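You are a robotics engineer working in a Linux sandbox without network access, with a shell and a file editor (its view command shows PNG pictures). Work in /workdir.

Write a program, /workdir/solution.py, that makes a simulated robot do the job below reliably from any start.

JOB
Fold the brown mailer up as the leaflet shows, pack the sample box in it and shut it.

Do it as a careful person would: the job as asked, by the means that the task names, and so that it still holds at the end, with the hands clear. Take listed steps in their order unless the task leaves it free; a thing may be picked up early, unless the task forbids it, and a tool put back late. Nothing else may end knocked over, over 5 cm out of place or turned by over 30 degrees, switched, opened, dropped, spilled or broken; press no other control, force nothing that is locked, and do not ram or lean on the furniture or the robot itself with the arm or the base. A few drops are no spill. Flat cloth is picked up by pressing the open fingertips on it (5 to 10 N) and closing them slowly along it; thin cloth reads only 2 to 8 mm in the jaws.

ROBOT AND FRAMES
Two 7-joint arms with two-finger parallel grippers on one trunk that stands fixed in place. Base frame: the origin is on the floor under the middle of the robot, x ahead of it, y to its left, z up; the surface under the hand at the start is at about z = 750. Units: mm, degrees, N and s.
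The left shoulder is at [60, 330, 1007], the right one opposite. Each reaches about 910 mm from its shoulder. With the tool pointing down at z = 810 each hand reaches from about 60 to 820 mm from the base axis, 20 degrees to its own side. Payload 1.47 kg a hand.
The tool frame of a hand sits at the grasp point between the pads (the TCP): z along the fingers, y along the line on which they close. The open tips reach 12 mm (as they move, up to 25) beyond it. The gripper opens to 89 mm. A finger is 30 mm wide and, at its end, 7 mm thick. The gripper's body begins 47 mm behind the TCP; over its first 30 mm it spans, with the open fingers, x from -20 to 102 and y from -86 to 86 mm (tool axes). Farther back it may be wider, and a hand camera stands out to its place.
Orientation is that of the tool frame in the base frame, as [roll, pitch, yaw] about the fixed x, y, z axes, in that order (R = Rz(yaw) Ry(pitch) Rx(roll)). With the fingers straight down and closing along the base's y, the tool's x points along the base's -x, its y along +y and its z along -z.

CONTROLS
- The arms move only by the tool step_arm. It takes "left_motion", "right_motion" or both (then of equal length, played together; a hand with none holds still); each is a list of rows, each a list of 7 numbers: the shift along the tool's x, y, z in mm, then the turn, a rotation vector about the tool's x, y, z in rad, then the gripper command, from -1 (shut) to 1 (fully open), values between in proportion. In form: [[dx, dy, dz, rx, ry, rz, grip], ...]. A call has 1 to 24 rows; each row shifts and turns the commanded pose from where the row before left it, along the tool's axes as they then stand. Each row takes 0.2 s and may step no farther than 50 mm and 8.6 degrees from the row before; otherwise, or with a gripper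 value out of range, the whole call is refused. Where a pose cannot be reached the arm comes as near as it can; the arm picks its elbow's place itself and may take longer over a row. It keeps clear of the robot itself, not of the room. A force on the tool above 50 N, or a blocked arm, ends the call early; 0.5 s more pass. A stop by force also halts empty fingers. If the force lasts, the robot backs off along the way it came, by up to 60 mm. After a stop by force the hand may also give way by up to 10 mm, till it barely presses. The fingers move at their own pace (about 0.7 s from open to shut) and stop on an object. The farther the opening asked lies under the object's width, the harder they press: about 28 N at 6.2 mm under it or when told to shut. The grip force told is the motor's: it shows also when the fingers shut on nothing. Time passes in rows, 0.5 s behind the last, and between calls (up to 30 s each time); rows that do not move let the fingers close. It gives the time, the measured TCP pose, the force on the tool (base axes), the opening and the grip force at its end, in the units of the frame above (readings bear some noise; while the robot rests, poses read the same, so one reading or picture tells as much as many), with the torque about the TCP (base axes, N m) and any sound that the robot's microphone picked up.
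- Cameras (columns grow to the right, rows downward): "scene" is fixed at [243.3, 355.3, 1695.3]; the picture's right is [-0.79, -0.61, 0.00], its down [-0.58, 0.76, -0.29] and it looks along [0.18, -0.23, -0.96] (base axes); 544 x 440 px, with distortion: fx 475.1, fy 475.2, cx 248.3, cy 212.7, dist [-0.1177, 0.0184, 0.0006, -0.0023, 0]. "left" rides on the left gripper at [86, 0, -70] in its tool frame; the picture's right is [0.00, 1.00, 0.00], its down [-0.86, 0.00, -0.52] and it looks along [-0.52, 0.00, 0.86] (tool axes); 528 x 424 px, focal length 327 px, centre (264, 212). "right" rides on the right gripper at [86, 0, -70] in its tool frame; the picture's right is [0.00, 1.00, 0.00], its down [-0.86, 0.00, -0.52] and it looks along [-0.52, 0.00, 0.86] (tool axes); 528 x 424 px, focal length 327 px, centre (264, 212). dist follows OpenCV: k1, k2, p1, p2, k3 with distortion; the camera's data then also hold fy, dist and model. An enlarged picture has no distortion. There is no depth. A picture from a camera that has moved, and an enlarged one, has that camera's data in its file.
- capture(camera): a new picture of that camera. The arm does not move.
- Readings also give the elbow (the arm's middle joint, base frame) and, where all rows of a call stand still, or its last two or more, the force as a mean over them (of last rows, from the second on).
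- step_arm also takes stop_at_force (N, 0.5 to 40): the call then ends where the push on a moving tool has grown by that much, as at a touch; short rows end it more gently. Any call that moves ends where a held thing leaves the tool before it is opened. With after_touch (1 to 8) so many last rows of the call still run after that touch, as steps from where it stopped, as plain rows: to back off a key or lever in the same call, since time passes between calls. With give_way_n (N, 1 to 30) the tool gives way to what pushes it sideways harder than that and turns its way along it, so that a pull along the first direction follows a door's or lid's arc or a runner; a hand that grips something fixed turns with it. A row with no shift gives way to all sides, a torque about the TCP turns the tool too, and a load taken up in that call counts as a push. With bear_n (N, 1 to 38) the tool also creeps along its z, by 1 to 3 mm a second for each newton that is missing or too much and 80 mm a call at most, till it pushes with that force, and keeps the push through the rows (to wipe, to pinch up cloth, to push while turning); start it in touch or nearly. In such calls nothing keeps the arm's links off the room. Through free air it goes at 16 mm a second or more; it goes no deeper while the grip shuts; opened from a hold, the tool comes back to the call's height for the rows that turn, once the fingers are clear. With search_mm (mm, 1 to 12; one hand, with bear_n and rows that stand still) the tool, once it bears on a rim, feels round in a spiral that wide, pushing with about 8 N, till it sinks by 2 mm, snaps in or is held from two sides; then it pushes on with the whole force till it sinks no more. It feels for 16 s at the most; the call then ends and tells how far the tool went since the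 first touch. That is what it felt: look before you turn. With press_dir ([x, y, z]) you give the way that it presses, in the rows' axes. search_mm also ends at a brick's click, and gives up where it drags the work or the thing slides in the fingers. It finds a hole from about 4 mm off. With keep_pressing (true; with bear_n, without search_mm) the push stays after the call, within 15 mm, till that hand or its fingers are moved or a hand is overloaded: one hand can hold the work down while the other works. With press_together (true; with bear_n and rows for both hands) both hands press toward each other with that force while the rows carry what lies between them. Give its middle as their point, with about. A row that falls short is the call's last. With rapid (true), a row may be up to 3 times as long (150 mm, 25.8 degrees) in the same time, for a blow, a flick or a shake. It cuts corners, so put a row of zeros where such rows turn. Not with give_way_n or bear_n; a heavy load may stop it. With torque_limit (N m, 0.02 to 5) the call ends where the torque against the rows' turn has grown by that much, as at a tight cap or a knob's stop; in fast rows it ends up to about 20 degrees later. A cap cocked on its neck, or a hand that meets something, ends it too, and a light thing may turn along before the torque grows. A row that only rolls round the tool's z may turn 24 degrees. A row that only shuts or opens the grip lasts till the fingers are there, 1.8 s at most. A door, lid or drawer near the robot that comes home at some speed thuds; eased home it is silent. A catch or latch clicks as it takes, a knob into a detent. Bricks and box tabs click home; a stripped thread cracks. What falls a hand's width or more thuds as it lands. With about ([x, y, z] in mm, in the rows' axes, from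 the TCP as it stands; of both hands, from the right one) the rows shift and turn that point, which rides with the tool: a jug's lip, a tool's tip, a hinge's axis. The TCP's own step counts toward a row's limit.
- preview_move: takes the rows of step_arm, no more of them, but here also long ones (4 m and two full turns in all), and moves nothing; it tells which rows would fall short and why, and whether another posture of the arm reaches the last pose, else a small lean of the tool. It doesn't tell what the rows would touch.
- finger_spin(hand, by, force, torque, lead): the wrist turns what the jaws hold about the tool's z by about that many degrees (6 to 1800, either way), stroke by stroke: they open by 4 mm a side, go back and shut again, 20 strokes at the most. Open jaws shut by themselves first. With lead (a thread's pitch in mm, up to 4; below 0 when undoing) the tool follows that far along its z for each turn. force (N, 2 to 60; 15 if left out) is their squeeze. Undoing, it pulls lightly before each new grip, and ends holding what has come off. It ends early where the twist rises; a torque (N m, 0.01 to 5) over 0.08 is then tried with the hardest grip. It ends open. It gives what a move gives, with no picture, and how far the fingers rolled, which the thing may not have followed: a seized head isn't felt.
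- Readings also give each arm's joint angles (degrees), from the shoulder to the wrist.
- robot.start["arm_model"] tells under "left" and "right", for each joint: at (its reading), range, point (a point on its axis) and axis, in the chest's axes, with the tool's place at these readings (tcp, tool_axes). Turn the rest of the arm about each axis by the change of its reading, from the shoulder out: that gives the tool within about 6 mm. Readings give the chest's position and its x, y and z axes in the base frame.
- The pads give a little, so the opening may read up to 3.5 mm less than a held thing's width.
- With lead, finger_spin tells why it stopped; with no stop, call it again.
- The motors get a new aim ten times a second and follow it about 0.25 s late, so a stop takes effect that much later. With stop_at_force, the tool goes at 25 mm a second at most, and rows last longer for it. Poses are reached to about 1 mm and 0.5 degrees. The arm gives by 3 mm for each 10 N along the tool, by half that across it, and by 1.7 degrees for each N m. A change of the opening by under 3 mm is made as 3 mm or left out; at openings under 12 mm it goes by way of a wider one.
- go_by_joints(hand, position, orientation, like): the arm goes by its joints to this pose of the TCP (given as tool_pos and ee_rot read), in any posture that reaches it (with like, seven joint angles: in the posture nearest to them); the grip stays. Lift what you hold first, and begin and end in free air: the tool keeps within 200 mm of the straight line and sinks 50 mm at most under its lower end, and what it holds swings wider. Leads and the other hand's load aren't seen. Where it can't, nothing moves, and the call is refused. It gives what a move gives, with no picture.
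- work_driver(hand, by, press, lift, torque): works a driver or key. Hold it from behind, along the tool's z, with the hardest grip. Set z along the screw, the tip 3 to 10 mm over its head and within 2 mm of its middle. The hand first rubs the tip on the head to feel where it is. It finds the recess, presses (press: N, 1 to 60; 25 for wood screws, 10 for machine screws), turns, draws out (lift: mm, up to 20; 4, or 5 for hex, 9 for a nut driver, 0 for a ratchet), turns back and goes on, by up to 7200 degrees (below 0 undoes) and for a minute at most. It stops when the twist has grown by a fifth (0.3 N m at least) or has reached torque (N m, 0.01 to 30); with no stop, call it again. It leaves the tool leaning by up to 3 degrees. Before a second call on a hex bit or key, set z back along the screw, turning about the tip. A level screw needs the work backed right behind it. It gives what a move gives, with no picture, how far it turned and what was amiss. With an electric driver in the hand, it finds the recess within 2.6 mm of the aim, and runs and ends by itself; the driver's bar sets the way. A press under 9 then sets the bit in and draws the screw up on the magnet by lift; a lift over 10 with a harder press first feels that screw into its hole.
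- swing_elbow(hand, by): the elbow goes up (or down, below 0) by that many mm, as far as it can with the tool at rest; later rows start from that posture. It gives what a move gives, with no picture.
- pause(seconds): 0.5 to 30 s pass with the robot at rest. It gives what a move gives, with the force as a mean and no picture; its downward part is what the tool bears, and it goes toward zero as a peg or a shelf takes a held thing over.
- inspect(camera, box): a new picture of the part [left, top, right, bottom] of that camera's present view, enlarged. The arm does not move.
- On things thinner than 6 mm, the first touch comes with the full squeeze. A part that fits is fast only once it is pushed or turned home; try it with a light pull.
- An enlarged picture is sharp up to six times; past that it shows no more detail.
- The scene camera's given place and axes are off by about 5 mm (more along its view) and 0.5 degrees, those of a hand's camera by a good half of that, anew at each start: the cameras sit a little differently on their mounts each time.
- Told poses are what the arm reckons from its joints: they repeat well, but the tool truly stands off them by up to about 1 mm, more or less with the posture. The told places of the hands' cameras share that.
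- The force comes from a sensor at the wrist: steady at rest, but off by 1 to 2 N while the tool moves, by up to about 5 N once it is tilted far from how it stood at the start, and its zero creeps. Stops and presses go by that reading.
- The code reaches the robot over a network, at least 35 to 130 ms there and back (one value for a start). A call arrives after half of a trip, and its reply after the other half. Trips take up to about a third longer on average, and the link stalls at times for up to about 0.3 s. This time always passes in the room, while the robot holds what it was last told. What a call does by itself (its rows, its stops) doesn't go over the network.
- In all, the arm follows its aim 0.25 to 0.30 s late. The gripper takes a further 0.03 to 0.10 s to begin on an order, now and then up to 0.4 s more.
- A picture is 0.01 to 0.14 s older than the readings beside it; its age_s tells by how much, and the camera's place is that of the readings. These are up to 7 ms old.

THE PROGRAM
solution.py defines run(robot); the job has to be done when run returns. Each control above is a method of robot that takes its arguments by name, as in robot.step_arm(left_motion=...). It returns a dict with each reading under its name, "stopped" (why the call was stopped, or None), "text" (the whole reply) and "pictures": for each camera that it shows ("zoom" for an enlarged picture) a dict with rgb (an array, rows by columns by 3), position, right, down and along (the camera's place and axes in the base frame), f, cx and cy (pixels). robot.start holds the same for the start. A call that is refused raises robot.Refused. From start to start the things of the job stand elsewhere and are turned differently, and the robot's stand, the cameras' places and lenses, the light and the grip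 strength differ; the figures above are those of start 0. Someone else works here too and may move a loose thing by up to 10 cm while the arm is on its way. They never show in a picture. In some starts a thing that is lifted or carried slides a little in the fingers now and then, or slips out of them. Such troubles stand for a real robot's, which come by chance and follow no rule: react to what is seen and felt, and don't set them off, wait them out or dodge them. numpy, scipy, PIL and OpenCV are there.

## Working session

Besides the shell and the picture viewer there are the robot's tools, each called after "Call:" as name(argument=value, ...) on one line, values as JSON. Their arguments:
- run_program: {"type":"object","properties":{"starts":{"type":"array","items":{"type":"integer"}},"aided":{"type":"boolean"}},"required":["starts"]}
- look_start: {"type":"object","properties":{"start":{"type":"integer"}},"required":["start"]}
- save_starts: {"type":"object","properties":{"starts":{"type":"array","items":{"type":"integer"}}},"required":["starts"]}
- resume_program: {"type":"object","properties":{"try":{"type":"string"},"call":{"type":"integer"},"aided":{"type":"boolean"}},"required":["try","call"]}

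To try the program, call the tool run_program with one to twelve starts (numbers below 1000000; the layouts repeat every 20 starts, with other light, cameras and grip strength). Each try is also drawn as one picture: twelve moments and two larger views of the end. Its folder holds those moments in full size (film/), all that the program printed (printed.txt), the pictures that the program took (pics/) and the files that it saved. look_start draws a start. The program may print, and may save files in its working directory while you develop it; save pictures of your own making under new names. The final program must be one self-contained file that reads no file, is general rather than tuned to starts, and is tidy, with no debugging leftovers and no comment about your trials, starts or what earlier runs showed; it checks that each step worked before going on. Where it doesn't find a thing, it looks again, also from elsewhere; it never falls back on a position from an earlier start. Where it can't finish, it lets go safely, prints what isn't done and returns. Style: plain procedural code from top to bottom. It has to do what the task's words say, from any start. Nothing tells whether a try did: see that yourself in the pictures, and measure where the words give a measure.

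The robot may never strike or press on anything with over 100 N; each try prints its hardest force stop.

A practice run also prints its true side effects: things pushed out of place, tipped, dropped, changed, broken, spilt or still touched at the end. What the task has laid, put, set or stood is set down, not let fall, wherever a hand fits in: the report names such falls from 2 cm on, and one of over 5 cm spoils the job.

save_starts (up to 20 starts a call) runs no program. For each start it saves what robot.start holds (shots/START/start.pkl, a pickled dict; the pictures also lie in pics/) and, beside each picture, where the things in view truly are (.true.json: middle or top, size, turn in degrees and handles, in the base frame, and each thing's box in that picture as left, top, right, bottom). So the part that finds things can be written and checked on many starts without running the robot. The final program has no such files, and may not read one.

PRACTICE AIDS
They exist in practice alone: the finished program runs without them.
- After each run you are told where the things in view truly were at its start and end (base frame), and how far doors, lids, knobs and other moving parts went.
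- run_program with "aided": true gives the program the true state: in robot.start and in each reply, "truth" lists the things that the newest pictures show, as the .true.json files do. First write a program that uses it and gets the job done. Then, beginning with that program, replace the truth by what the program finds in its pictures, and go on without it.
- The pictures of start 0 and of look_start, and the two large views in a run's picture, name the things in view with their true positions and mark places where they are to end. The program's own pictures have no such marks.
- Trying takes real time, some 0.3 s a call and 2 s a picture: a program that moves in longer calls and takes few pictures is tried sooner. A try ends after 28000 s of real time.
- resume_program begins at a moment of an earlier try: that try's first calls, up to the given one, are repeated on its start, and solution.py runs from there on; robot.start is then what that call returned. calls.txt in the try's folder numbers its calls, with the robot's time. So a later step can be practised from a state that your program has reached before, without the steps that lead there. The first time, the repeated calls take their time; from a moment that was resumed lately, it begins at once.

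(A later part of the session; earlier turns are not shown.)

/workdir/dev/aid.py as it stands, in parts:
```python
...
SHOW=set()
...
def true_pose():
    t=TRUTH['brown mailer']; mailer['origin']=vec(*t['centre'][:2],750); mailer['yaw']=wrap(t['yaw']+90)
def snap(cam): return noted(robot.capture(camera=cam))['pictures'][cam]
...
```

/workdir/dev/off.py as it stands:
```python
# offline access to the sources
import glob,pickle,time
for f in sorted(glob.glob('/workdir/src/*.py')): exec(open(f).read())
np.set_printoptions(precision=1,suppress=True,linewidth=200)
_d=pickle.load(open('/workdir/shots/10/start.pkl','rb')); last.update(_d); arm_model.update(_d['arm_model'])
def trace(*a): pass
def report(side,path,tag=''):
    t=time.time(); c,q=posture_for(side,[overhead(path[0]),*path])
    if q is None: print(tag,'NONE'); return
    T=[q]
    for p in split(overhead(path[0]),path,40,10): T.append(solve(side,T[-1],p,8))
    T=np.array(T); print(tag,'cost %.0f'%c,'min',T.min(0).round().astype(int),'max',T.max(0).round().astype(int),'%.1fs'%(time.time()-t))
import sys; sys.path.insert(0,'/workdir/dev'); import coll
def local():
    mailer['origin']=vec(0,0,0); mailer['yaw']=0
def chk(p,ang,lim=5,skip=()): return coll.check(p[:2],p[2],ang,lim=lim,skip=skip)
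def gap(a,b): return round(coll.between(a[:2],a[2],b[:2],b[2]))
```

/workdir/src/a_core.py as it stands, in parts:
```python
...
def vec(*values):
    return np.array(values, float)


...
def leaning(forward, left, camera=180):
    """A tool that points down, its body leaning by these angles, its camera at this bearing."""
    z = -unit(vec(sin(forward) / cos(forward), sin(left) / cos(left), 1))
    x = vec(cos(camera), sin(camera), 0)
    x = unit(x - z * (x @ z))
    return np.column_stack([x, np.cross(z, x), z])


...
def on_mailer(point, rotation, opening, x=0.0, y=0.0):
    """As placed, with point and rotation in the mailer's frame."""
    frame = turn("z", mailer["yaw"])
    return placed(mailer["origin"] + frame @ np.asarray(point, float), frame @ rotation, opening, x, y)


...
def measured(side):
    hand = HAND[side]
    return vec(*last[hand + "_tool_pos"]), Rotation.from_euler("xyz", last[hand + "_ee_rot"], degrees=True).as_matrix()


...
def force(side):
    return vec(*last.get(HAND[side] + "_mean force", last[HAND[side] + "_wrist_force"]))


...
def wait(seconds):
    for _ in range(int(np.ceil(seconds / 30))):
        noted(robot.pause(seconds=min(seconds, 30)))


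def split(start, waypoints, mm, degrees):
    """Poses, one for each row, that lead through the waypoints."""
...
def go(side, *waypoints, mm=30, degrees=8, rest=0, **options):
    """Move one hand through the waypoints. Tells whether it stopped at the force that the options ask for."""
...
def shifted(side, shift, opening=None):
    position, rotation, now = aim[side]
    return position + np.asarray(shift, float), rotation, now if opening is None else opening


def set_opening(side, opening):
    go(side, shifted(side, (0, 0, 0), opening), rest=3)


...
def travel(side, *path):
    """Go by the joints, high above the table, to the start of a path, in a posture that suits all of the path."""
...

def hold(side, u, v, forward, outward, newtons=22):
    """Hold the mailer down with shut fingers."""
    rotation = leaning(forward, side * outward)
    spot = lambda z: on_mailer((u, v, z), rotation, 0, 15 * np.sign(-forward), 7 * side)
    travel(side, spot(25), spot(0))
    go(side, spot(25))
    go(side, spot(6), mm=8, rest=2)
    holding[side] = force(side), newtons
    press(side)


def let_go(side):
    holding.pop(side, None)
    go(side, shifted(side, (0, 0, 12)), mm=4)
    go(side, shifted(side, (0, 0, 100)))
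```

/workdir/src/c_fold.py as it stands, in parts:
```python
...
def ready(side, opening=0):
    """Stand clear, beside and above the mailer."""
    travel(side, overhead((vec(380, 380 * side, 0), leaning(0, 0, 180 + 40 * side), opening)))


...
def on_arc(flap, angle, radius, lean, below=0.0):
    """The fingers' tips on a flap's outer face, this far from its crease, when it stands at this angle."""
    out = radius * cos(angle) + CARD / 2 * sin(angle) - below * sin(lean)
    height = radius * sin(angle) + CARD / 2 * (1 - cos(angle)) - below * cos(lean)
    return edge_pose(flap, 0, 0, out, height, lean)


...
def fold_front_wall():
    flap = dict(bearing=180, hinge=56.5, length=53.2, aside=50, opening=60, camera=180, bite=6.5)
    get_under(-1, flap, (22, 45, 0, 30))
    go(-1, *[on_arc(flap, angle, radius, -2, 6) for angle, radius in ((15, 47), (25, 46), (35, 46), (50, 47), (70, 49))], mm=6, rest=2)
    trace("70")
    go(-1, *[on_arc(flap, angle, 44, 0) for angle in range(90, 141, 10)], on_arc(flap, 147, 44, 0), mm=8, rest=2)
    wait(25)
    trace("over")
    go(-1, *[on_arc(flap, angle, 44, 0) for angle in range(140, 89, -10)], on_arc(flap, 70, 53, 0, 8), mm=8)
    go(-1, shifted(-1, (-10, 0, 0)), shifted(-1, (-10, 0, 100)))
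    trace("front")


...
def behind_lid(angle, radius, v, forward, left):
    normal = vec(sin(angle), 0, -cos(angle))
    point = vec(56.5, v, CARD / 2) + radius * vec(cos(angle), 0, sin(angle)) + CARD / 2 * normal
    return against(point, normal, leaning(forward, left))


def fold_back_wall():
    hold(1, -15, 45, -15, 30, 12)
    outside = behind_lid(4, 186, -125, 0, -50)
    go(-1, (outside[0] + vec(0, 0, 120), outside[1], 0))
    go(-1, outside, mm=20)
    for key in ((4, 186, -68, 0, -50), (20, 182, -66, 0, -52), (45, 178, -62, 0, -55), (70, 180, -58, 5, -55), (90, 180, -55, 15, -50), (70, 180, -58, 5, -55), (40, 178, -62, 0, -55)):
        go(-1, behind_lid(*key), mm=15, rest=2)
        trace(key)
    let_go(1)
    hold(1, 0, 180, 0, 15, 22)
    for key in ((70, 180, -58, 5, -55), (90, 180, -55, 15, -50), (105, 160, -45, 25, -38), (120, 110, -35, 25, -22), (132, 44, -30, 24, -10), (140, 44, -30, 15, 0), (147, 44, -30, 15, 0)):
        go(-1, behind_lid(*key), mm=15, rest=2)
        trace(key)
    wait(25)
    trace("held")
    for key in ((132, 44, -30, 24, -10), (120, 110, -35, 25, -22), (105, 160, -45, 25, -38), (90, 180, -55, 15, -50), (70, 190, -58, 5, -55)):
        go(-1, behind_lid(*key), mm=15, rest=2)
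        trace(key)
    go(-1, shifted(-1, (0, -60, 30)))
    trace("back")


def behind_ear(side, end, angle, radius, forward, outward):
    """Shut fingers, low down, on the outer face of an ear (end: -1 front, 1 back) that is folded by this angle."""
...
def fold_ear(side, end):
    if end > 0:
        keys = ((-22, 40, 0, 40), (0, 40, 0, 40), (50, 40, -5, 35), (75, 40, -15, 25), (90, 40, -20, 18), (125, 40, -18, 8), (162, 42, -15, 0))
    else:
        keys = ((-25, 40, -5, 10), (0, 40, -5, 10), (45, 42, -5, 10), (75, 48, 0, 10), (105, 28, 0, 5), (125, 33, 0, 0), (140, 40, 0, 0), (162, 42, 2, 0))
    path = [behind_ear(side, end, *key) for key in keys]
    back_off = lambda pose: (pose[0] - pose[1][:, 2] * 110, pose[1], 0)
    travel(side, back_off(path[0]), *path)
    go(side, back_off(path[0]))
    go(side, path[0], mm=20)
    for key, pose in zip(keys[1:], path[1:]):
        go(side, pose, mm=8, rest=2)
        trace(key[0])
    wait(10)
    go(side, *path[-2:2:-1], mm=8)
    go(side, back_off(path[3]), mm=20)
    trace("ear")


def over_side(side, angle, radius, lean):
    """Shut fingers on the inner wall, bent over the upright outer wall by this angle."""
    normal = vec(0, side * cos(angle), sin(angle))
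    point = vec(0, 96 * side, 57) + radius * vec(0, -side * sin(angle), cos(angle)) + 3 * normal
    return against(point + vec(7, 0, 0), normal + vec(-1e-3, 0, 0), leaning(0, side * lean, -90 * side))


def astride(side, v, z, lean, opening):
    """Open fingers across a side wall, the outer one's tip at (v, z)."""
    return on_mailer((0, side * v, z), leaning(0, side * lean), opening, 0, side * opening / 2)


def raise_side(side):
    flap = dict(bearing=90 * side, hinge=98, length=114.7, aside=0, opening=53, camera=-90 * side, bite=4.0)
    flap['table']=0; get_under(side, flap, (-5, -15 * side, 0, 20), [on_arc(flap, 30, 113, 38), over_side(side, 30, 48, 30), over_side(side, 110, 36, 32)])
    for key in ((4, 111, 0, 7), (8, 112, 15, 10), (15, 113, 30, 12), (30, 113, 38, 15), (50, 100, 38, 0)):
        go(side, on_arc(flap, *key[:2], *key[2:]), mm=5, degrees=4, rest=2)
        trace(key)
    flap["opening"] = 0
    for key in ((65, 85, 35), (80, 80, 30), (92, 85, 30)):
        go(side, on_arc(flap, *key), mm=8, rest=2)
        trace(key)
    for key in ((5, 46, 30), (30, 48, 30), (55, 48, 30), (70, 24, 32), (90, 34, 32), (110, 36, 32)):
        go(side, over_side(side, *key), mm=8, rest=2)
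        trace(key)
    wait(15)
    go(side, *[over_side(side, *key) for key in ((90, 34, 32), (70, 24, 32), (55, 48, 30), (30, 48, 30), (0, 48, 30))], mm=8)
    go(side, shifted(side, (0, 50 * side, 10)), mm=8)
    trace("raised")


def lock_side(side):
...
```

```bash
cd /workdir; dev/l
```

```text
runs/034_start10
push 0.6 -0.8 [0.1 7.1 1.5] d0,0,0,0|F=79 B=74 lFE=103 lBE=94|L-0.7,6.7,1.2 R-0.7,-0.4,19.4
under [1.1 5.7 0.2] d0,0,0,0|F=79 B=74 lO=2 lW=2 lI=1 lFE=103 lBE=94|L0.3,5.2,-0.1 R-0.8,-0.6,19.6
(4, 111, 0, 7) d-0,-1,0,0|F=79 B=74 lO=2 lW=2 lI=1 lFE=103 lBE=94|L-0.8,4.2,-0.1 R-0.7,-0.5,19.5
(8, 112, 15, 10) d-0,-1,0,0|F=79 B=74 lO=4 lW=3 lI=3 lFE=103 lBE=94|L-1.6,4.5,3.6 R-0.7,-0.6,19.4
(15, 113, 30, 12) d-0,-1,0,0|F=79 B=74 lO=7 lW=7 lI=7 lFE=103 lBE=94|L0.2,1.3,0.1 R-0.8,-0.7,19.6
(30, 113, 38, 15) d-0,-1,0,0|F=79 B=74 lO=20 lW=10 lI=9 lFE=103 lBE=94|R-0.7,-0.7,19.5
(50, 100, 38, 0) d-0,-1,0,0|F=79 B=74 lO=43 lW=8 lI=7 lFE=103 lBE=94|L-0.3,-1.0,-0.9 R-0.7,-0.7,19.5
(65, 85, 35) d-0,-1,0,0|F=79 B=74 lO=61 lW=5 lI=4 lFE=103 lBE=94|L0.4,-0.7,-0.5 R-0.7,-0.6,19.4
(80, 80, 30) d-0,-1,0,0|F=79 B=74 lO=77 lW=4 lI=4 lFE=103 lBE=94|R-0.6,-0.5,19.4
(92, 85, 30) d-0,-1,0,0|F=79 B=74 lO=89 lW=4 lI=3 lFE=103 lBE=94|R-0.7,-0.6,19.4
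(5, 46, 30) d-0,-1,0,0|F=79 B=74 lO=89 lW=4 lI=3 lFE=103 lBE=94|R-0.6,-0.6,19.4
(30, 48, 30) d-0,-1,0,0|F=79 B=74 lO=94 lW=12 lI=10 lFE=112 lBE=104|R-0.6,-0.6,19.4
(55, 48, 30) d-0,-1,0,0|F=79 B=74 lO=94 lW=33 lI=13 lFE=118 lBE=105|L0.8,-0.4,1.8 R-0.7,-0.6,19.4
(70, 24, 32) d-0,-1,0,0|F=78 B=73 lO=96 lW=42 lI=11 lFE=129 lBE=113|L-1.2,0.9,2.6 R-0.6,-0.5,19.3
(90, 34, 32) d1,-1,0,0|F=76 B=72 lO=99 lW=62 lI=10 lFE=142 lBE=126|L-0.0,1.0,3.3 R-0.5,-0.6,19.4
(110, 36, 32) d1,-1,0,0|F=75 B=72 lO=99 lW=45 lI=50 lFE=140 lBE=125|L-4.5,1.4,15.5 R-0.2,-0.4,19.0
  ! stopped in row 8 (left hand): the held thing left the tool; the commanded pose is now the measured one
  ! stopped in row 6 (left hand): the held thing left the tool; the commanded pose is now the measured one
raised d1,-1,0,0|F=73 B=71 lO=58 lW=30 lI=29 lFE=103 lBE=94|L-0.1,-1.7,0.1 R0.1,-0.8,20.0
rest d1,-1,0,0|F=73 B=71 lO=58 lW=30 lI=29 lFE=103 lBE=94|L-0.1,-1.7,0.1 R0.1,-0.8,20.0
(128, 25, 55, 85) 84.8 d1,-1,0,0|F=73 B=71 lO=58 lW=30 lI=29 lFE=103 lBE=94|L0.2,-1.8,0.3 R0.0,-0.8,20.1
(100, 32, 55, 80) 79.1 d1,-1,0,0|F=73 B=71 lO=86 lW=30 lI=29 lFE=103 lBE=94|L0.6,-0.6,0.1 R0.0,-0.7,20.1
(100, 35, 45, 60) 59.7 d1,-1,0,0|F=73 B=71 lO=89 lW=35 lI=31 lFE=103 lBE=94|L-0.1,-1.5,0.6 R0.0,-0.7,20.1
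(100, 32, 30, 48) 48.1 d1,-1,0,0|F=73 B=71 lO=89 lW=52 lI=44 lFE=103 lBE=95|L-0.1,-1.4,1.1 R0.0,-0.7,20.1
(100, 25, 15, 42) 42.4 d1,-1,0,0|F=74 B=71 lO=94 lW=33 lI=87 lFE=102 lBE=101|L-1.6,-0.8,8.4 R0.1,-0.4,19.8
(100, 15, 5, 32) 37.3 d1,-1,0,0|F=73 B=71 lO=92 lW=28 lI=104 lFE=95 lBE=95|L-7.7,2.7,32.2 R0.6,-0.0,19.2
(100, 12, 0, 20) 32.1 d1,-1,0,0|F=74 B=72 lO=91 lW=29 lI=108 lFE=93 lBE=92|L-9.9,0.7,39.0 R0.8,0.1,19.1
(99.5, 12, 0, 12) 31.3 d1,-1,0,0|F=74 B=72 lO=89 lW=30 lI=109 lFE=90 lBE=89|L-7.9,-5.2,37.3 R0.8,0.2,19.1
(95, 12, 0, 0) 30.0 d1,-1,0,0|F=75 B=73 lO=89 lW=31 lI=110 lFE=89 lBE=89|L-7.9,-7.0,38.3 R0.9,0.4,18.9
open d1,-0,0,0|F=75 B=74 lO=89 lW=32 lI=110 lFE=89 lBE=89|L-0.0,-14.6,18.4 R0.5,0.4,19.3
  ! stopped in row 2 (right hand): the force on the tool passed its limit at 50 N (the readings are from after the stop); the commanded pose is now the measured one
TROUBLE the left hand ran into something
end d1,6,0,0|F=76 B=75 lO=91 lW=31 lI=108 lFE=94 lBE=94|L-4.9,9.5,12.0 R0.7,-0.8,2.7
```

```bash
cd /workdir; ls runs/034*/film; python -c "
from PIL import Image; print(Image.open('runs/034_start10/film.png').size)"; cat runs/034*/calls.txt | tail -32 | tr '\n' ';'
```

```text
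00_379s.png
01_399s.png
02_426s.png
03_472s.png
04_498s.png
05_525s.png
06_554s.png
07_559s.png
08_559s.png
09_627s.png
10_643s.png
11_672s.png
(1280, 1000)
217 603.9 s step_arm;218 605.5 s step_arm;219 607.1 s step_arm;220 608.5 s step_arm;221 609.9 s step_arm;222 611.3 s step_arm;223 626.9 s pause;224 629.4 s step_arm;225 631.0 s step_arm;226 632.4 s step_arm;227 633.8 s step_arm;228 636.1 s step_arm;229 637.7 s step_arm;230 639.1 s step_arm;231 640.6 s step_arm;232 642.7 s step_arm;233 642.8 s capture;234 644.3 s step_arm;235 646.4 s go_by_joints;236 648.4 s step_arm;237 650.4 s step_arm;238 654.0 s step_arm;239 656.2 s step_arm;240 658.0 s step_arm;241 660.1 s step_arm;242 662.2 s step_arm;243 664.0 s step_arm;244 665.6 s step_arm;245 667.0 s step_arm;246 669.0 s step_arm;247 670.8 s step_arm;248 671.7 s step_arm;
```

View /workdir/runs/034_start10/film.png

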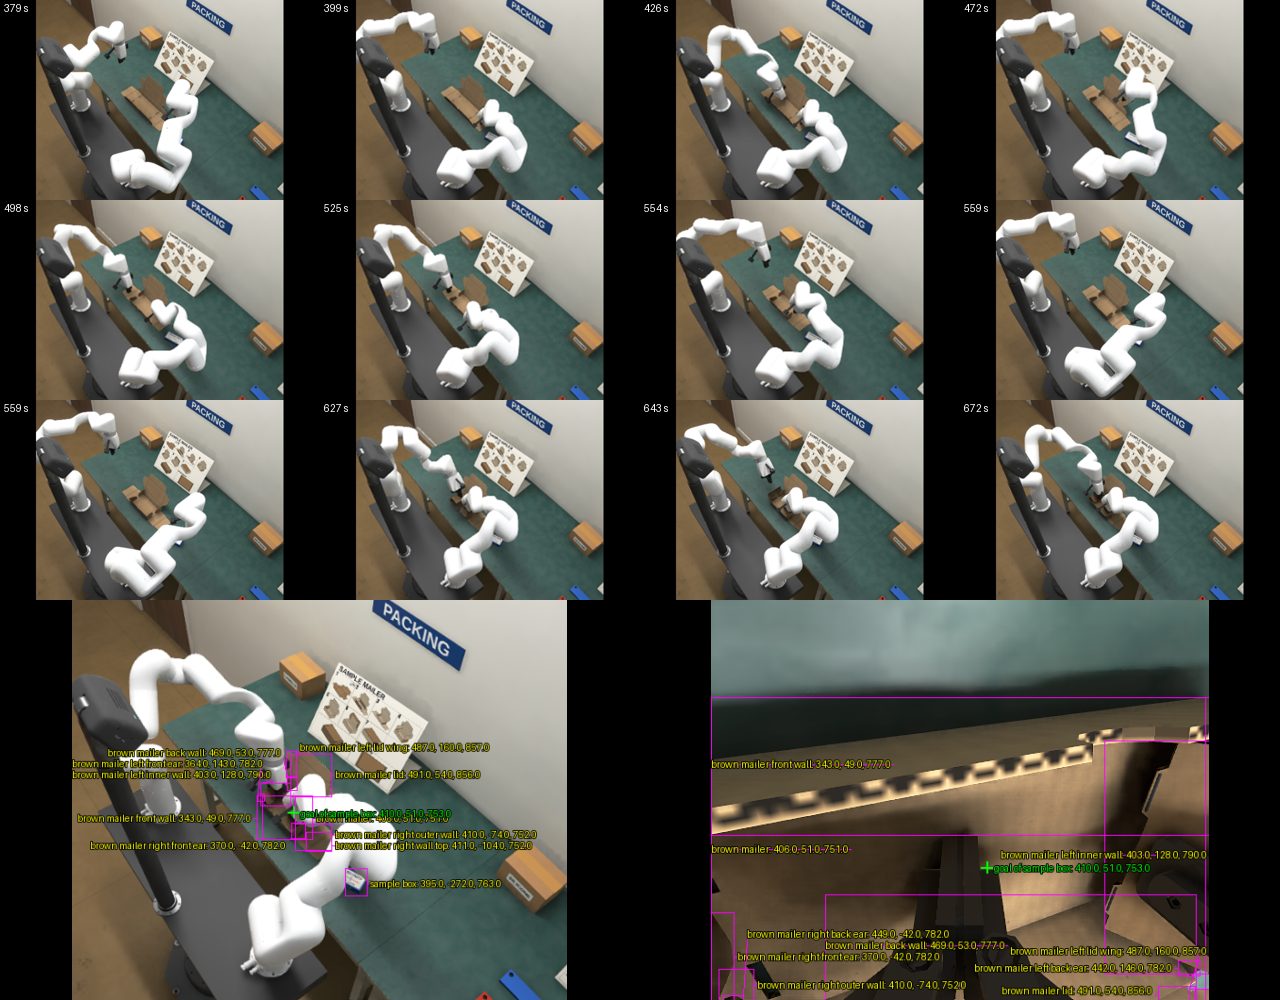

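```bash
cd /workdir
python - <<'E'
s=open('src/a_core.py').read()
s=s.replace('''def set_opening(''','''def insist(side, waypoint):
    """Go to a waypoint against a springy load, making up for what the arm gives."""
    at_rest = force(side)
    go(side, waypoint, mm=6, rest=2)
    for _ in range(4):
        missing = waypoint[0] - measured(side)[0]
        if np.linalg.norm(missing) < 1 or np.linalg.norm(force(side) - at_rest) > 20:
            return
        go(side, shifted(side, missing), mm=3, rest=2)


def set_opening(''')
s=s.replace("newtons=22","newtons=26")
open('src/a_core.py','w').write(s)
s=open('src/c_fold.py').read()
s=s.replace('''for angle in range(90, 141, 10)], on_arc(flap, 147, 44, 0), mm=8, rest=2)
''','''for angle in range(90, 141, 10)], mm=8, rest=2)
    insist(-1, on_arc(flap, 155, 44, 0))
''').replace("for angle in range(140, 89, -10)], on_arc(flap, 70, 53, 0, 8)","for angle in range(150, 79, -10)]")
s=s.replace("(140, 44, -30, 15, 0), (147, 44, -30, 15, 0)):","(140, 44, -30, 15, 0)):").replace('''    wait(25)
    trace("held")
    for key in ((132''','''    insist(-1, behind_lid(153, 44, -30, 15, 0))
    wait(25)
    trace("held")
    for key in ((140, 44, -30, 15, 0), (132''')
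s=s.replace("hold(1, -15, 45, -15, 30, 12)","hold(1, -15, 45, -15, 30)").replace("hold(1, 0, 180, 0, 15, 22)","hold(1, 0, 180, 0, 15)")
s=s.replace('''    go(-1, (outside[0] + vec(0, 0, 120), outside[1], 0))
''','''    travel(-1, outside, *[behind_lid(*k) for k in ((45, 178, -62, 0, -55), (90, 180, -55, 15, -50), (120, 110, -35, 25, -22), (153, 44, -30, 15, 0))])
''').replace("go(-1, outside, mm=20)","go(-1, outside, mm=25)")
s=s.replace("((-22, 40, 0, 40), (0, 40, 0, 40)","((-45, 45, 0, 42), (0, 40, 0, 40)").replace("((-25, 40, -5, 10), (0,","((-50, 42, -5, 10), (0,")
s=s.replace('''def over_side(''','''def straighten_walls():
    """Ease the front and the back wall upright again."""
    front = [on_mailer((u, -40, 35), leaning(0, 0), 0, -15) for u in (-85, -56)]
    back = [behind_lid(angle, 185, -40, 0, -10) for angle in (66, 80, 97)]
    for path in (front, back):
        travel(-1, *path)
        go(-1, path[0])
        go(-1, *path[1:], mm=8, rest=3)
        trace("nudge")
        go(-1, *path[-2::-1], mm=8)
        trace("nudged")


def over_side(''')
open('src/c_fold.py','w').write(s)
E
cat > /tmp/t.py <<'E'
exec(open('/workdir/dev/off.py').read()); local()
for B in (84,90):
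  S={'F':90,'B':B,'lFE':-25,'lBE':-25}
  for k in ((-45,45,0,42),(-45,45,5,45),(-50,48,10,45),(0,40,0,40),(50, 40, -5, 35), (75, 40, -15, 25), (90, 40, -20, 18), (125, 40, -18, 8), (162, 42, -15, 0),(162, 42, -20, 0)):
    p=behind_ear(1,1,*k); q=(p[0]-p[1][:,2]*50,p[1],0); print(B,k,chk(p,{**S,'lBE':max(k[0],-25)},8,('lO','lW','base','lBE') if k[0]>=0 else ('lO','lW','base')),'|',chk(q,S,8) if k[0]<0 else '')
print(chk(behind_lid(153,44,-30,15,0),{'F':90,'B':153}))
E
python /tmp/t.py
```

```text
84 (-45, 45, 0, 42) pad+/lBE:7 pad-/lBE:7 | 
84 (-45, 45, 5, 45)  | 
84 (-50, 48, 10, 45)  | 
84 (0, 40, 0, 40)  | 
84 (50, 40, -5, 35)  | 
84 (75, 40, -15, 25)  | 
84 (90, 40, -20, 18)  | 
84 (125, 40, -18, 8)  | 
84 (162, 42, -15, 0)  | 
84 (162, 42, -20, 0)  | 
90 (-45, 45, 0, 42)  | 
90 (-45, 45, 5, 45)  | 
90 (-50, 48, 10, 45)  | 
90 (0, 40, 0, 40)  | 
90 (50, 40, -5, 35) body/lG:2 | 
90 (75, 40, -15, 25)  | 
90 (90, 40, -20, 18) bbox/lG:4 | 
90 (125, 40, -18, 8)  | 
90 (162, 42, -15, 0) bbox/Lid:-1 bbox/lG:3 bbox/T:8 | 
90 (162, 42, -20, 0)  | 
pad+/B:0 pad-/B:0
```

```bash
cd /workdir; sed -i 's/(50, 40, -5, 35), (75, 40, -15, 25), (90, 40, -20, 18), (125, 40, -18, 8), (162, 42, -15, 0)/(50, 40, -12, 35), (75, 40, -20, 25), (90, 40, -24, 18), (125, 40, -22, 8), (162, 42, -22, 0)/' src/c_fold.py
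python - <<'E'
s=open('/workdir/src/c_fold.py').read()
s=s.replace('''    for key, pose in zip(keys[1:], path[1:]):
        go(side, pose, mm=8, rest=2)
        trace(key[0])
''','''    go(side, *path[1:], mm=8, rest=2)
    trace("ear in")
''')
s=s.replace('''(40, 178, -62, 0, -55)):
        go(-1, behind_lid(*key), mm=15, rest=2)
        trace(key)
''','''(40, 178, -62, 0, -55)):
        go(-1, behind_lid(*key), mm=15)
    trace("swap")
''')
s=s.replace('''        go(-1, behind_lid(*key), mm=15, rest=2)
        trace(key)
''','''        go(-1, behind_lid(*key), mm=15)
''')
s=s.replace('''mm=5, degrees=4, rest=2)
        trace(key)
''','''mm=5, degrees=4)
''').replace('''        go(side, on_arc(flap, *key), mm=8, rest=2)
        trace(key)
''','''        go(side, on_arc(flap, *key), mm=8)
''')
open('/workdir/src/c_fold.py','w').write(s)
E
dev/mk <<'E'
SHOW.update('F B Lid lFE lBE rFE rBE lO lW lI'.split())
def look(): ready(1); ready(-1); snap('scene'); trace('LOOK'); true_pose()
look()
fold_front_wall()
let_go(1); look()
fold_back_wall()
let_go(1); look()
for side in (1,-1):
    hold(-side, 0, -180*side, 0, 15)
    fold_ear(side,1); fold_ear(side,-1)
    let_go(-side); look()
hold(1,0,180,0,15); straighten_walls(); let_go(1); look()
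E
```

```text
(no output)
```

Call:
resume_program(try="runs/028_start10", call=42, aided=true)

```text
start 10: the program ran to its end; ended at 494 s after 179 calls; force stops 0; side effects: none; picture: runs/035_start10/film.png
truly, at the start (base frame, mm): brown mailer middle [356.0, 41.0, 751.0], turned -87.0 degrees; sample box middle [395.0, -272.0, 763.0], turned -69.0 degrees; brown mailer inside top [360.0, 41.0, 753.0], turned -87.0 degrees; brown mailer left back ear middle [431.0, 165.0, 751.0], turned to 0.0 degrees (shut 90.0, open 0.0); brown mailer left lid wing middle [515.0, 156.0, 751.0], turned to 0.0 degrees (shut 90.0, open 0.0); brown mailer left outer wall middle [349.0, 166.0, 751.0], turned to -0.0 degrees (shut 90.0, open 0.0); brown mailer left wall top middle [347.0, 196.0, 751.0], turned to 0.0 degrees (shut 90.0, open 0.0); brown mailer left inner wall middle [346.0, 225.0, 751.0], turned to 0.0 degrees (shut 90.0, open 0.0); brown mailer back wall middle [439.0, 45.0, 751.0], turned to -0.0 degrees (shut 90.0, open 0.0); brown mailer lid middle [520.0, 50.0, 751.0], turned to -0.0 degrees (shut 90.0, open 0.0); brown mailer left front ear middle [267.0, 156.0, 751.0], turned to -0.0 degrees (shut 90.0, open 0.0); brown mailer tuck flap middle [597.0, 54.0, 751.0], turned to -0.0 degrees (shut 90.0, open 0.0); brown mailer front wall middle [273.0, 36.0, 751.0], turned to 0.0 degrees (shut 90.0, open 0.0); brown mailer right inner wall middle [366.0, -143.0, 751.0], turned to 0.0 degrees (shut 90.0, open 0.0); brown mailer right wall top middle [364.0, -114.0, 751.0], turned to 0.0 degrees (shut 90.0, open 0.0); brown mailer right back ear middle [444.0, -74.0, 751.0], turned to 0.0 degrees (shut 90.0, open 0.0)
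truly, at the end (base frame, mm): brown mailer middle [410.0, 44.0, 752.0], turned -84.0 degrees; sample box middle [395.0, -272.0, 763.0], turned -69.0 degrees; brown mailer inside top [414.0, 44.0, 753.0], turned -84.0 degrees; brown mailer left lid wing middle [450.0, 155.0, 861.0], turned to 0.2 degrees (shut 90.0, open 0.0); brown mailer left inner wall middle [392.0, 227.0, 751.0], turned to 0.7 degrees (shut 90.0, open 0.0); brown mailer left wall top middle [395.0, 198.0, 752.0], turned to -0.7 degrees (shut 90.0, open 0.0); brown mailer tuck flap middle [455.0, 48.0, 937.0], turned to 1.1 degrees (shut 90.0, open 0.0); brown mailer left outer wall middle [398.0, 168.0, 752.0], turned to 0.0 degrees (shut 90.0, open 0.0); brown mailer left back ear middle [432.0, 139.0, 776.0], turned to 96.1 degrees (shut 90.0, open 0.0); brown mailer left front ear middle [370.0, 133.0, 776.0], turned to 96.5 degrees (shut 90.0, open 0.0); brown mailer right inner wall middle [428.0, -139.0, 752.0], turned to 0.6 degrees (shut 90.0, open 0.0); brown mailer right lid wing middle [471.0, -57.0, 861.0], turned to 0.2 degrees (shut 90.0, open 0.0); brown mailer lid middle [460.0, 49.0, 859.0], turned to 1.4 degrees (shut 90.0, open 0.0); brown mailer right wall top middle [425.0, -110.0, 752.0], turned to -0.6 degrees (shut 90.0, open 0.0); brown mailer right outer wall middle [422.0, -80.0, 752.0], turned to 0.1 degrees (shut 90.0, open 0.0); brown mailer right front ear middle [388.0, -51.0, 776.0], turned to 95.4 degrees (shut 90.0, open 0.0)
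truly, parts that move: brown mailer left back ear turns from 90 (shut) to 0 (open) degrees: 0 at the start, -66 to 161.6 on the way, 96.1 at the end; brown mailer left lid wing turns from 90 (shut) to 0 (open) degrees: 0 at the start, 0 to 0.6 on the way, 0.2 at the end; brown mailer left outer wall turns from 90 (shut) to 0 (open) degrees: -0 at the start, -0 to 2.3 on the way, 0 at the end; brown mailer left wall top turns from 90 (shut) to 0 (open) degrees: 0 at the start, -0.9 to 1.6 on the way, -0.7 at the end; brown mailer left inner wall turns from 90 (shut) to 0 (open) degrees: 0 at the start, 0 to 1.5 on the way, 0.7 at the end; brown mailer back wall turns from 90 (shut) to 0 (open) degrees: -0 at the start, -0 to 158.3 on the way, 92.4 at the end; brown mailer lid turns from 90 (shut) to 0 (open) degrees: -0 at the start, -6.9 to 10.4 on the way, 1.4 at the end; brown mailer left front ear turns from 90 (shut) to 0 (open) degrees: -0 at the start, -54.4 to 161.7 on the way, 96.5 at the end
```

```bash
cd /workdir; dev/l; tail -1 $(ls -d runs/* | tail -1)/calls.txt
```

```text
runs/035_start10
LOOK d408,43,0,4|F=1 B=13|
push 0.5 0.1 [-10.7  -0.6   3.1] d1,-0,0,0|B=13|L-0.9,-1.2,24.2 R-10.3,-0.3,3.8
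under [-8.3 -1.4  0.4] d2,-0,0,0|F=2 B=13|L-0.2,-1.3,24.1 R-8.0,-1.1,1.1
70 d3,-1,0,1|F=62 B=14|L1.0,-2.1,23.2 R-8.8,0.2,6.9
over d4,-1,0,1|F=153 B=14 lFE=-53 rFE=-53|L1.0,-1.7,23.4 R0.5,0.7,9.3
  ! stopped in row 5 (right hand): the held thing left the tool; the commanded pose is now the measured one
front d4,-1,0,1|F=91 B=14 lFE=-28 rFE=-28|L-1.2,-0.9,24.3
LOOK d6,-0,14,1 tilt14|F=91 B=14 lFE=-28 rFE=-28|
swap d-2,-1,0,0|F=91 B=41 Lid=2 lFE=-28|L-1.9,0.0,25.4 R1.0,-0.2,-0.5
held d-4,1,0,1|F=88 B=158 Lid=-7 lFE=-28 lBE=-66 rBE=-66|L0.3,-1.9,24.6 R1.9,-4.1,15.4
back d-4,1,0,1|F=88 B=96 lFE=-28 lBE=-37 rBE=-37|L-0.1,-1.8,25.0 R0.8,0.2,-0.5
LOOK d-4,1,1,1|lFE=-28 lBE=-37 rFE=-28|R0.8,-0.3,0.7
ear in d0,0,1,0|F=88 B=89 lFE=-28 lBE=161 rFE=-28 rBE=-37|L-1.3,0.6,-0.7 R-0.3,-1.1,23.9
ear d0,0,1,0|lFE=-28 lBE=96 rFE=-28 rBE=-37|R-0.2,-0.9,23.8
ear in d0,0,1,0|F=87 B=89 lFE=162 lBE=96 rFE=-28 rBE=-37|R-0.1,-0.8,23.7
ear d0,0,1,0|lFE=97 lBE=96 rFE=-28 rBE=-37|R-0.2,-0.8,23.8
LOOK d0,0,1,0|lFE=97 lBE=96 rFE=-28|
ear in d0,0,1,0|F=87 B=88 lI=1 lFE=97 lBE=96 rFE=-28 rBE=161|L-2.0,0.8,29.5 R-1.1,-1.1,1.1
ear d0,0,1,0|lI=1 lFE=97 lBE=96 rFE=-28 rBE=96|L-1.8,0.9,29.4 R0.0,-0.5,0.7
ear in d0,0,1,0|F=87 B=88 lI=1 lFE=97 lBE=96 rFE=160 rBE=96|L-1.9,0.7,29.4 R0.9,-0.2,0.4
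ear d0,0,1,0|lI=1 lFE=97 lBE=96 rFE=96 rBE=96|L-2.0,0.6,29.6
LOOK d0,0,1,0|lFE=97 lBE=96 rFE=96|L-0.7,-0.3,-0.6
nudge d0,0,1,0|F=92 B=88 lFE=97 lBE=96 rFE=95 rBE=96|L0.6,-1.5,25.1 R-2.4,-0.5,0.5
nudged d0,0,1,0|F=91 B=88 lFE=97 lBE=96 rFE=95 rBE=96|L0.5,-1.5,25.2
nudge d0,0,1,0|F=91 B=92 Lid=6 lFE=97 lBE=96 rFE=95 rBE=96|L0.5,-1.4,25.2 R0.8,-0.0,0.4
nudged d0,0,1,0|F=91 B=92 Lid=1 lFE=97 lBE=96 rFE=95 rBE=96|L0.3,-1.5,25.4
LOOK d0,0,1,0|Lid=1 lFE=96 lBE=96 rFE=95|L-0.7,-0.3,-0.4
221 494.2 s capture
```

```bash
cd /workdir
dev/mk <<'E'
snap('scene'); true_pose()
SHOW.update('F B lFE lBE lO lW lI'.split())
raise_side(1); snap('scene'); trace('rest')
lock_side(1)
let_go(-1); ready(1); ready(-1); snap('scene'); trace('end')
E
```

```text
(no output)
```

Call:
resume_program(try="runs/035_start10", call=221, aided=true)

```text
start 10: the program ran to its end; ended at 549 s after 31 calls; force stops 1, the hardest at 50 N; side effects: pk mailer is still touched; pk mailer flap is still touched; pk mailer left inner is still touched; picture: runs/036_start10/film.png
truly, at the start (base frame, mm): brown mailer middle [356.0, 41.0, 751.0], turned -87.0 degrees; sample box middle [395.0, -272.0, 763.0], turned -69.0 degrees; brown mailer inside top [360.0, 41.0, 753.0], turned -87.0 degrees; brown mailer left back ear middle [431.0, 165.0, 751.0], turned to 0.0 degrees (shut 90.0, open 0.0); brown mailer left lid wing middle [515.0, 156.0, 751.0], turned to 0.0 degrees (shut 90.0, open 0.0); brown mailer left outer wall middle [349.0, 166.0, 751.0], turned to -0.0 degrees (shut 90.0, open 0.0); brown mailer left wall top middle [347.0, 196.0, 751.0], turned to 0.0 degrees (shut 90.0, open 0.0); brown mailer left inner wall middle [346.0, 225.0, 751.0], turned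 to 0.0 degrees (shut 90.0, open 0.0); brown mailer back wall middle [439.0, 45.0, 751.0], turned to -0.0 degrees (shut 90.0, open 0.0); brown mailer lid middle [520.0, 50.0, 751.0], turned to -0.0 degrees (shut 90.0, open 0.0); brown mailer left front ear middle [267.0, 156.0, 751.0], turned to -0.0 degrees (shut 90.0, open 0.0); brown mailer tuck flap middle [597.0, 54.0, 751.0], turned to -0.0 degrees (shut 90.0, open 0.0); brown mailer front wall middle [273.0, 36.0, 751.0], turned to 0.0 degrees (shut 90.0, open 0.0); brown mailer right inner wall middle [366.0, -143.0, 751.0], turned to 0.0 degrees (shut 90.0, open 0.0); brown mailer right wall top middle [364.0, -114.0, 751.0], turned to 0.0 degrees (shut 90.0, open 0.0); brown mailer right back ear middle [444.0, -74.0, 751.0], turned to 0.0 degrees (shut 90.0, open 0.0)
truly, at the end (base frame, mm): brown mailer middle [424.0, 43.0, 751.0], turned -84.0 degrees; sample box middle [395.0, -272.0, 763.0], turned -69.0 degrees; brown mailer inside top [428.0, 44.0, 753.0], turned -84.0 degrees; brown mailer left inner wall middle [414.0, 134.0, 837.0], turned to 5.8 degrees (shut 90.0, open 0.0); brown mailer front wall middle [368.0, 38.0, 778.0], turned to 91.3 degrees (shut 90.0, open 0.0); brown mailer left wall top middle [414.0, 140.0, 808.0], turned to 6.8 degrees (shut 90.0, open 0.0); brown mailer right front ear middle [402.0, -52.0, 776.0], turned to 95.3 degrees (shut 90.0, open 0.0); brown mailer left outer wall middle [414.0, 141.0, 778.0], turned to 90.7 degrees (shut 90.0, open 0.0); brown mailer left front ear middle [383.0, 132.0, 776.0], turned to 96.9 degrees (shut 90.0, open 0.0); brown mailer back wall middle [505.0, 52.0, 759.0], turned to 17.1 degrees (shut 90.0, open 0.0); brown mailer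 tuck flap middle [474.0, 48.0, 857.0], turned to 103.0 degrees (shut 90.0, open 0.0); brown mailer left lid wing middle [501.0, 158.0, 820.0], turned to -1.2 degrees (shut 90.0, open 0.0); brown mailer right outer wall middle [436.0, -81.0, 752.0], turned to 1.0 degrees (shut 90.0, open 0.0); brown mailer lid middle [511.0, 52.0, 819.0], turned to 92.9 degrees (shut 90.0, open 0.0); brown mailer right back ear middle [506.0, -41.0, 782.0], turned to 95.7 degrees (shut 90.0, open 0.0); brown mailer left back ear middle [487.0, 142.0, 782.0], turned to 96.0 degrees (shut 90.0, open 0.0)
truly, parts that move: brown mailer left back ear turns from 90 (shut) to 0 (open) degrees: 0 at the start, -66 to 161.6 on the way, 96 at the end; brown mailer left lid wing turns from 90 (shut) to 0 (open) degrees: 0 at the start, -1.2 to 0.6 on the way, -1.2 at the end; brown mailer left outer wall turns from 90 (shut) to 0 (open) degrees: -0 at the start, -0 to 90.7 on the way, 90.7 at the end; brown mailer left wall top turns from 90 (shut) to 0 (open) degrees: 0 at the start, -0.9 to 11.2 on the way, 6.8 at the end; brown mailer left inner wall turns from 90 (shut) to 0 (open) degrees: 0 at the start, 0 to 10.1 on the way, 5.8 at the end; brown mailer back wall turns from 90 (shut) to 0 (open) degrees: -0 at the start, -0 to 158.3 on the way, 17.1 at the end; brown mailer lid turns from 90 (shut) to 0 (open) degrees: -0 at the start, -6.9 to 95.4 on the way, 92.9 at the end; brown mailer left front ear turns from 90 (shut) to 0 (open) degrees: -0 at the start, -54.4 to 161.7 on the way, 96.9 at the end
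```

```bash
cd /workdir; dev/l; tail -1 $(ls -d runs/* | tail -1)/calls.txt
```

```text
runs/036_start10
push 0.4 -1.1 [-2.6  6.2  2.2] d12,2,-0,0|F=91 B=16 lFE=96 lBE=96|L-3.4,6.1,1.7 R-2.0,0.9,29.4
under [-3.4  4.5  0.1] d12,2,-0,0|F=91 B=16 lO=2 lW=2 lI=1 lFE=96 lBE=96|L-4.2,4.3,-0.4 R-1.9,0.7,29.5
  ! stopped in row 3 (left hand): the held thing left the tool; the commanded pose is now the measured one
(5, 46, 30) d12,2,-0,0|F=91 B=16 lO=90 lW=4 lI=3 lFE=96 lBE=96|R-1.5,1.1,29.6
  ! stopped in row 5 (right hand): the force on the tool passed its limit at 50 N (the readings are from after the stop); the commanded pose is now the measured one
TROUBLE the left hand ran into something
end d14,-2,-0,0|F=91 B=17 lO=91 lW=7 lI=6 lFE=97 lBE=96|L-8.8,26.5,9.9 R-2.5,-2.3,32.8
252 549.4 s step_arm
```

```bash
cd /workdir
python - <<'E'
s=open('/workdir/src/c_fold.py').read()
s=s.replace("point = vec(0, 96 * side, 57)","point = vec(-20, 96 * side, 57)").replace("on_mailer((0, side * v, z), leaning(0, side * lean), opening, 0, side * opening / 2)","on_mailer((-18, side * v, z), leaning(0, side * lean), opening, 0, side * opening / 2)")
s=s.replace("(-5, -15 * side, 0, 20)","(-32, -15 * side, -3, 20)")
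s=s.replace('''    flap["opening"] = 0
''','''    flap.update(opening=0, aside=20 * side)
''')
open('/workdir/src/c_fold.py','w').write(s)
E
cat > /tmp/t.py <<'E'
exec(open('/workdir/dev/off.py').read()); local()
S={'F':92,'B':92,'Lid':2,'lFE':96,'lBE':96,'rFE':96,'rBE':96}
h=on_mailer((-32,-15,2.8),leaning(-3,-20),0,15,-7); print('holder',[chk((h[0]+vec(0,0,z),h[1],0),S,12,('base',)) for z in (0,50,100)],'|',chk(h,{**S,'rO':90,'rW':90,'rI':90},10))
flap = dict(bearing=90, hinge=98, length=114.7, aside=0, opening=53, camera=-90, bite=4.0,table=0)
for k in ((4, 111, 0, 7), (15, 113, 30, 12), (30, 113, 38, 15), (50, 100, 38, 0),(65, 85, 35), (92, 85, 30)):
    if k[0]>50: flap.update(opening=0,aside=20)
    p=on_arc(flap,*k); print(k,chk(p,{**S,'lO':min(k[0],90)},12,('lI',)),gap(p,h))
for k in ((5, 46, 30), (30, 48, 30), (55, 48, 30), (70, 24, 32), (90, 34, 32), (110, 36, 32)):
    p=over_side(1,*k); print(k,chk(p,{**S,'lO':90,'lW':k[0]*.6,'lI':k[0]*.4},12,('lI',)),gap(p,h),p[0])
for k,(O,t) in zip(((128, 25, 55, 85), (100, 32, 55, 80), (100, 35, 45, 60), (100, 32, 30, 48), (100, 25, 15, 42), (100, 15, 5, 32), (100, 12, 0, 20), (99.5, 12, 0, 12)),((55,55),(90,55),(90,65),(90,90),(90,120),(90,145),(90,165),(90,177))):
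    p=astride(1,*k); print(k,chk(p,{**S,'lO':O,'lW':t/2,'lI':t/2},12,('lI','lO','lW','lFE','lBE','base')),gap(p,h))
E
python /tmp/t.py
```

```text
holder ['body/F:8 knuck-/rFE:9 body/rFE:10', 'bbox/T:9 bbox/Lid:10', 'bbox/T:7'] | pad-/base:0 pad+/base:2 back-/base:7 body/rI:8 body/F:8 body/rW:9 knuck-/rI:9 knuck-/rFE:9 body/rFE:10 knuck-/rW:10
(4, 111, 0, 7)  99
(15, 113, 30, 12)  164
(30, 113, 38, 15)  174
(50, 100, 38, 0)  146
(65, 85, 35)  118
(92, 85, 30)  79
(5, 46, 30)  79 [-20.  120.1 116.6]
(30, 48, 30)  59 [-20.   99.7 113.6]
(55, 48, 30)  41 [-20.   83.5 100.5]
(70, 24, 32)  31 [-20.   74.6  96.5]
(90, 34, 32)  20 [-20.   62.1  88.5]
(110, 36, 32)  25 [-20.   61.3  76. ]
(128, 25, 55, 85)  59
(100, 32, 55, 80)  36
(100, 35, 45, 60) bbox/lG:11 35
(100, 32, 30, 48) bbox/lG:7 36
(100, 25, 15, 42) bbox/lG:6 bbox/Lid:7 bbox/T:11 24
(100, 15, 5, 32) bbox/Lid:6 bbox/T:6 bbox/lG:6 9
(100, 12, 0, 20) bbox/Lid:6 bbox/lG:6 bbox/T:9 11
(99.5, 12, 0, 12) bbox/Lid:6 bbox/lG:6 bbox/T:9 18
```

```bash
cd /workdir; dev/mk <<'E'
snap('scene'); true_pose()
SHOW.update('F B lFE lBE lO lW lI'.split())
raise_side(1); snap('scene'); trace('rest')
lock_side(1)
let_go(-1); ready(1); ready(-1); snap('scene'); trace('end')
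E
```

```text
(no output)
```

Call:
resume_program(try="runs/035_start10", call=221, aided=true)

```text
start 10: the program ran to its end; ended at 615 s after 60 calls; force stops 0; side effects: none; picture: runs/037_start10/film.png
truly, at the start (base frame, mm): brown mailer middle [356.0, 41.0, 751.0], turned -87.0 degrees; sample box middle [395.0, -272.0, 763.0], turned -69.0 degrees; brown mailer inside top [360.0, 41.0, 753.0], turned -87.0 degrees; brown mailer left back ear middle [431.0, 165.0, 751.0], turned to 0.0 degrees (shut 90.0, open 0.0); brown mailer left lid wing middle [515.0, 156.0, 751.0], turned to 0.0 degrees (shut 90.0, open 0.0); brown mailer left outer wall middle [349.0, 166.0, 751.0], turned to -0.0 degrees (shut 90.0, open 0.0); brown mailer left wall top middle [347.0, 196.0, 751.0], turned to 0.0 degrees (shut 90.0, open 0.0); brown mailer left inner wall middle [346.0, 225.0, 751.0], turned to 0.0 degrees (shut 90.0, open 0.0); brown mailer back wall middle [439.0, 45.0, 751.0], turned to -0.0 degrees (shut 90.0, open 0.0); brown mailer lid middle [520.0, 50.0, 751.0], turned to -0.0 degrees (shut 90.0, open 0.0); brown mailer left front ear middle [267.0, 156.0, 751.0], turned to -0.0 degrees (shut 90.0, open 0.0); brown mailer tuck flap middle [597.0, 54.0, 751.0], turned to -0.0 degrees (shut 90.0, open 0.0); brown mailer front wall middle [273.0, 36.0, 751.0], turned to 0.0 degrees (shut 90.0, open 0.0); brown mailer right inner wall middle [366.0, -143.0, 751.0], turned to 0.0 degrees (shut 90.0, open 0.0); brown mailer right wall top middle [364.0, -114.0, 751.0], turned to 0.0 degrees (shut 90.0, open 0.0); brown mailer right back ear middle [444.0, -74.0, 751.0], turned to 0.0 degrees (shut 90.0, open 0.0)
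truly, at the end (base frame, mm): brown mailer middle [411.0, 44.0, 751.0], turned -84.0 degrees; sample box middle [395.0, -272.0, 763.0], turned -69.0 degrees; brown mailer inside top [415.0, 44.0, 753.0], turned -84.0 degrees; brown mailer left lid wing middle [464.0, 156.0, 861.0], turned to 6.8 degrees (shut 90.0, open 0.0); brown mailer left wall top middle [401.0, 138.0, 805.0], turned to 75.7 degrees (shut 90.0, open 0.0); brown mailer left outer wall middle [401.0, 142.0, 778.0], turned to 89.6 degrees (shut 90.0, open 0.0); brown mailer left back ear middle [435.0, 142.0, 779.0], turned to 89.6 degrees (shut 90.0, open 0.0); brown mailer left inner wall middle [402.0, 135.0, 780.0], turned to 103.3 degrees (shut 90.0, open 0.0); brown mailer tuck flap middle [484.0, 51.0, 936.0], turned to 1.0 degrees (shut 90.0, open 0.0); brown mailer right inner wall middle [429.0, -140.0, 752.0], turned to 0.5 degrees (shut 90.0, open 0.0); brown mailer right lid wing middle [488.0, -55.0, 860.0], turned to 0.1 degrees (shut 90.0, open 0.0); brown mailer lid middle [477.0, 50.0, 859.0], turned to -0.8 degrees (shut 90.0, open 0.0); brown mailer right wall top middle [426.0, -110.0, 752.0], turned to -0.5 degrees (shut 90.0, open 0.0); brown mailer right outer wall middle [423.0, -81.0, 752.0], turned to 0.3 degrees (shut 90.0, open 0.0); brown mailer right front ear middle [388.0, -51.0, 776.0], turned to 95.3 degrees (shut 90.0, open 0.0); brown mailer back wall middle [469.0, 50.0, 778.0], turned to 85.0 degrees (shut 90.0, open 0.0)
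truly, parts that move: brown mailer left back ear turns from 90 (shut) to 0 (open) degrees: 0 at the start, 0 to 97.3 on the way, 89.6 at the end; brown mailer left lid wing turns from 90 (shut) to 0 (open) degrees: 0 at the start, 0 to 6.8 on the way, 6.8 at the end; brown mailer left outer wall turns from 90 (shut) to 0 (open) degrees: -0 at the start, -0 to 91 on the way, 89.6 at the end; brown mailer left wall top turns from 90 (shut) to 0 (open) degrees: 0 at the start, -9.2 to 93.5 on the way, 75.7 at the end; brown mailer left inner wall turns from 90 (shut) to 0 (open) degrees: 0 at the start, -12.4 to 110.5 on the way, 103.3 at the end; brown mailer back wall turns from 90 (shut) to 0 (open) degrees: -0 at the start, -0 to 92.4 on the way, 85 at the end; brown mailer lid turns from 90 (shut) to 0 (open) degrees: -0 at the start, -0.9 to 1.4 on the way, -0.8 at the end; brown mailer left front ear turns from 90 (shut) to 0 (open) degrees: -0 at the start, -0 to 103.5 on the way, 89.5 at the end
```

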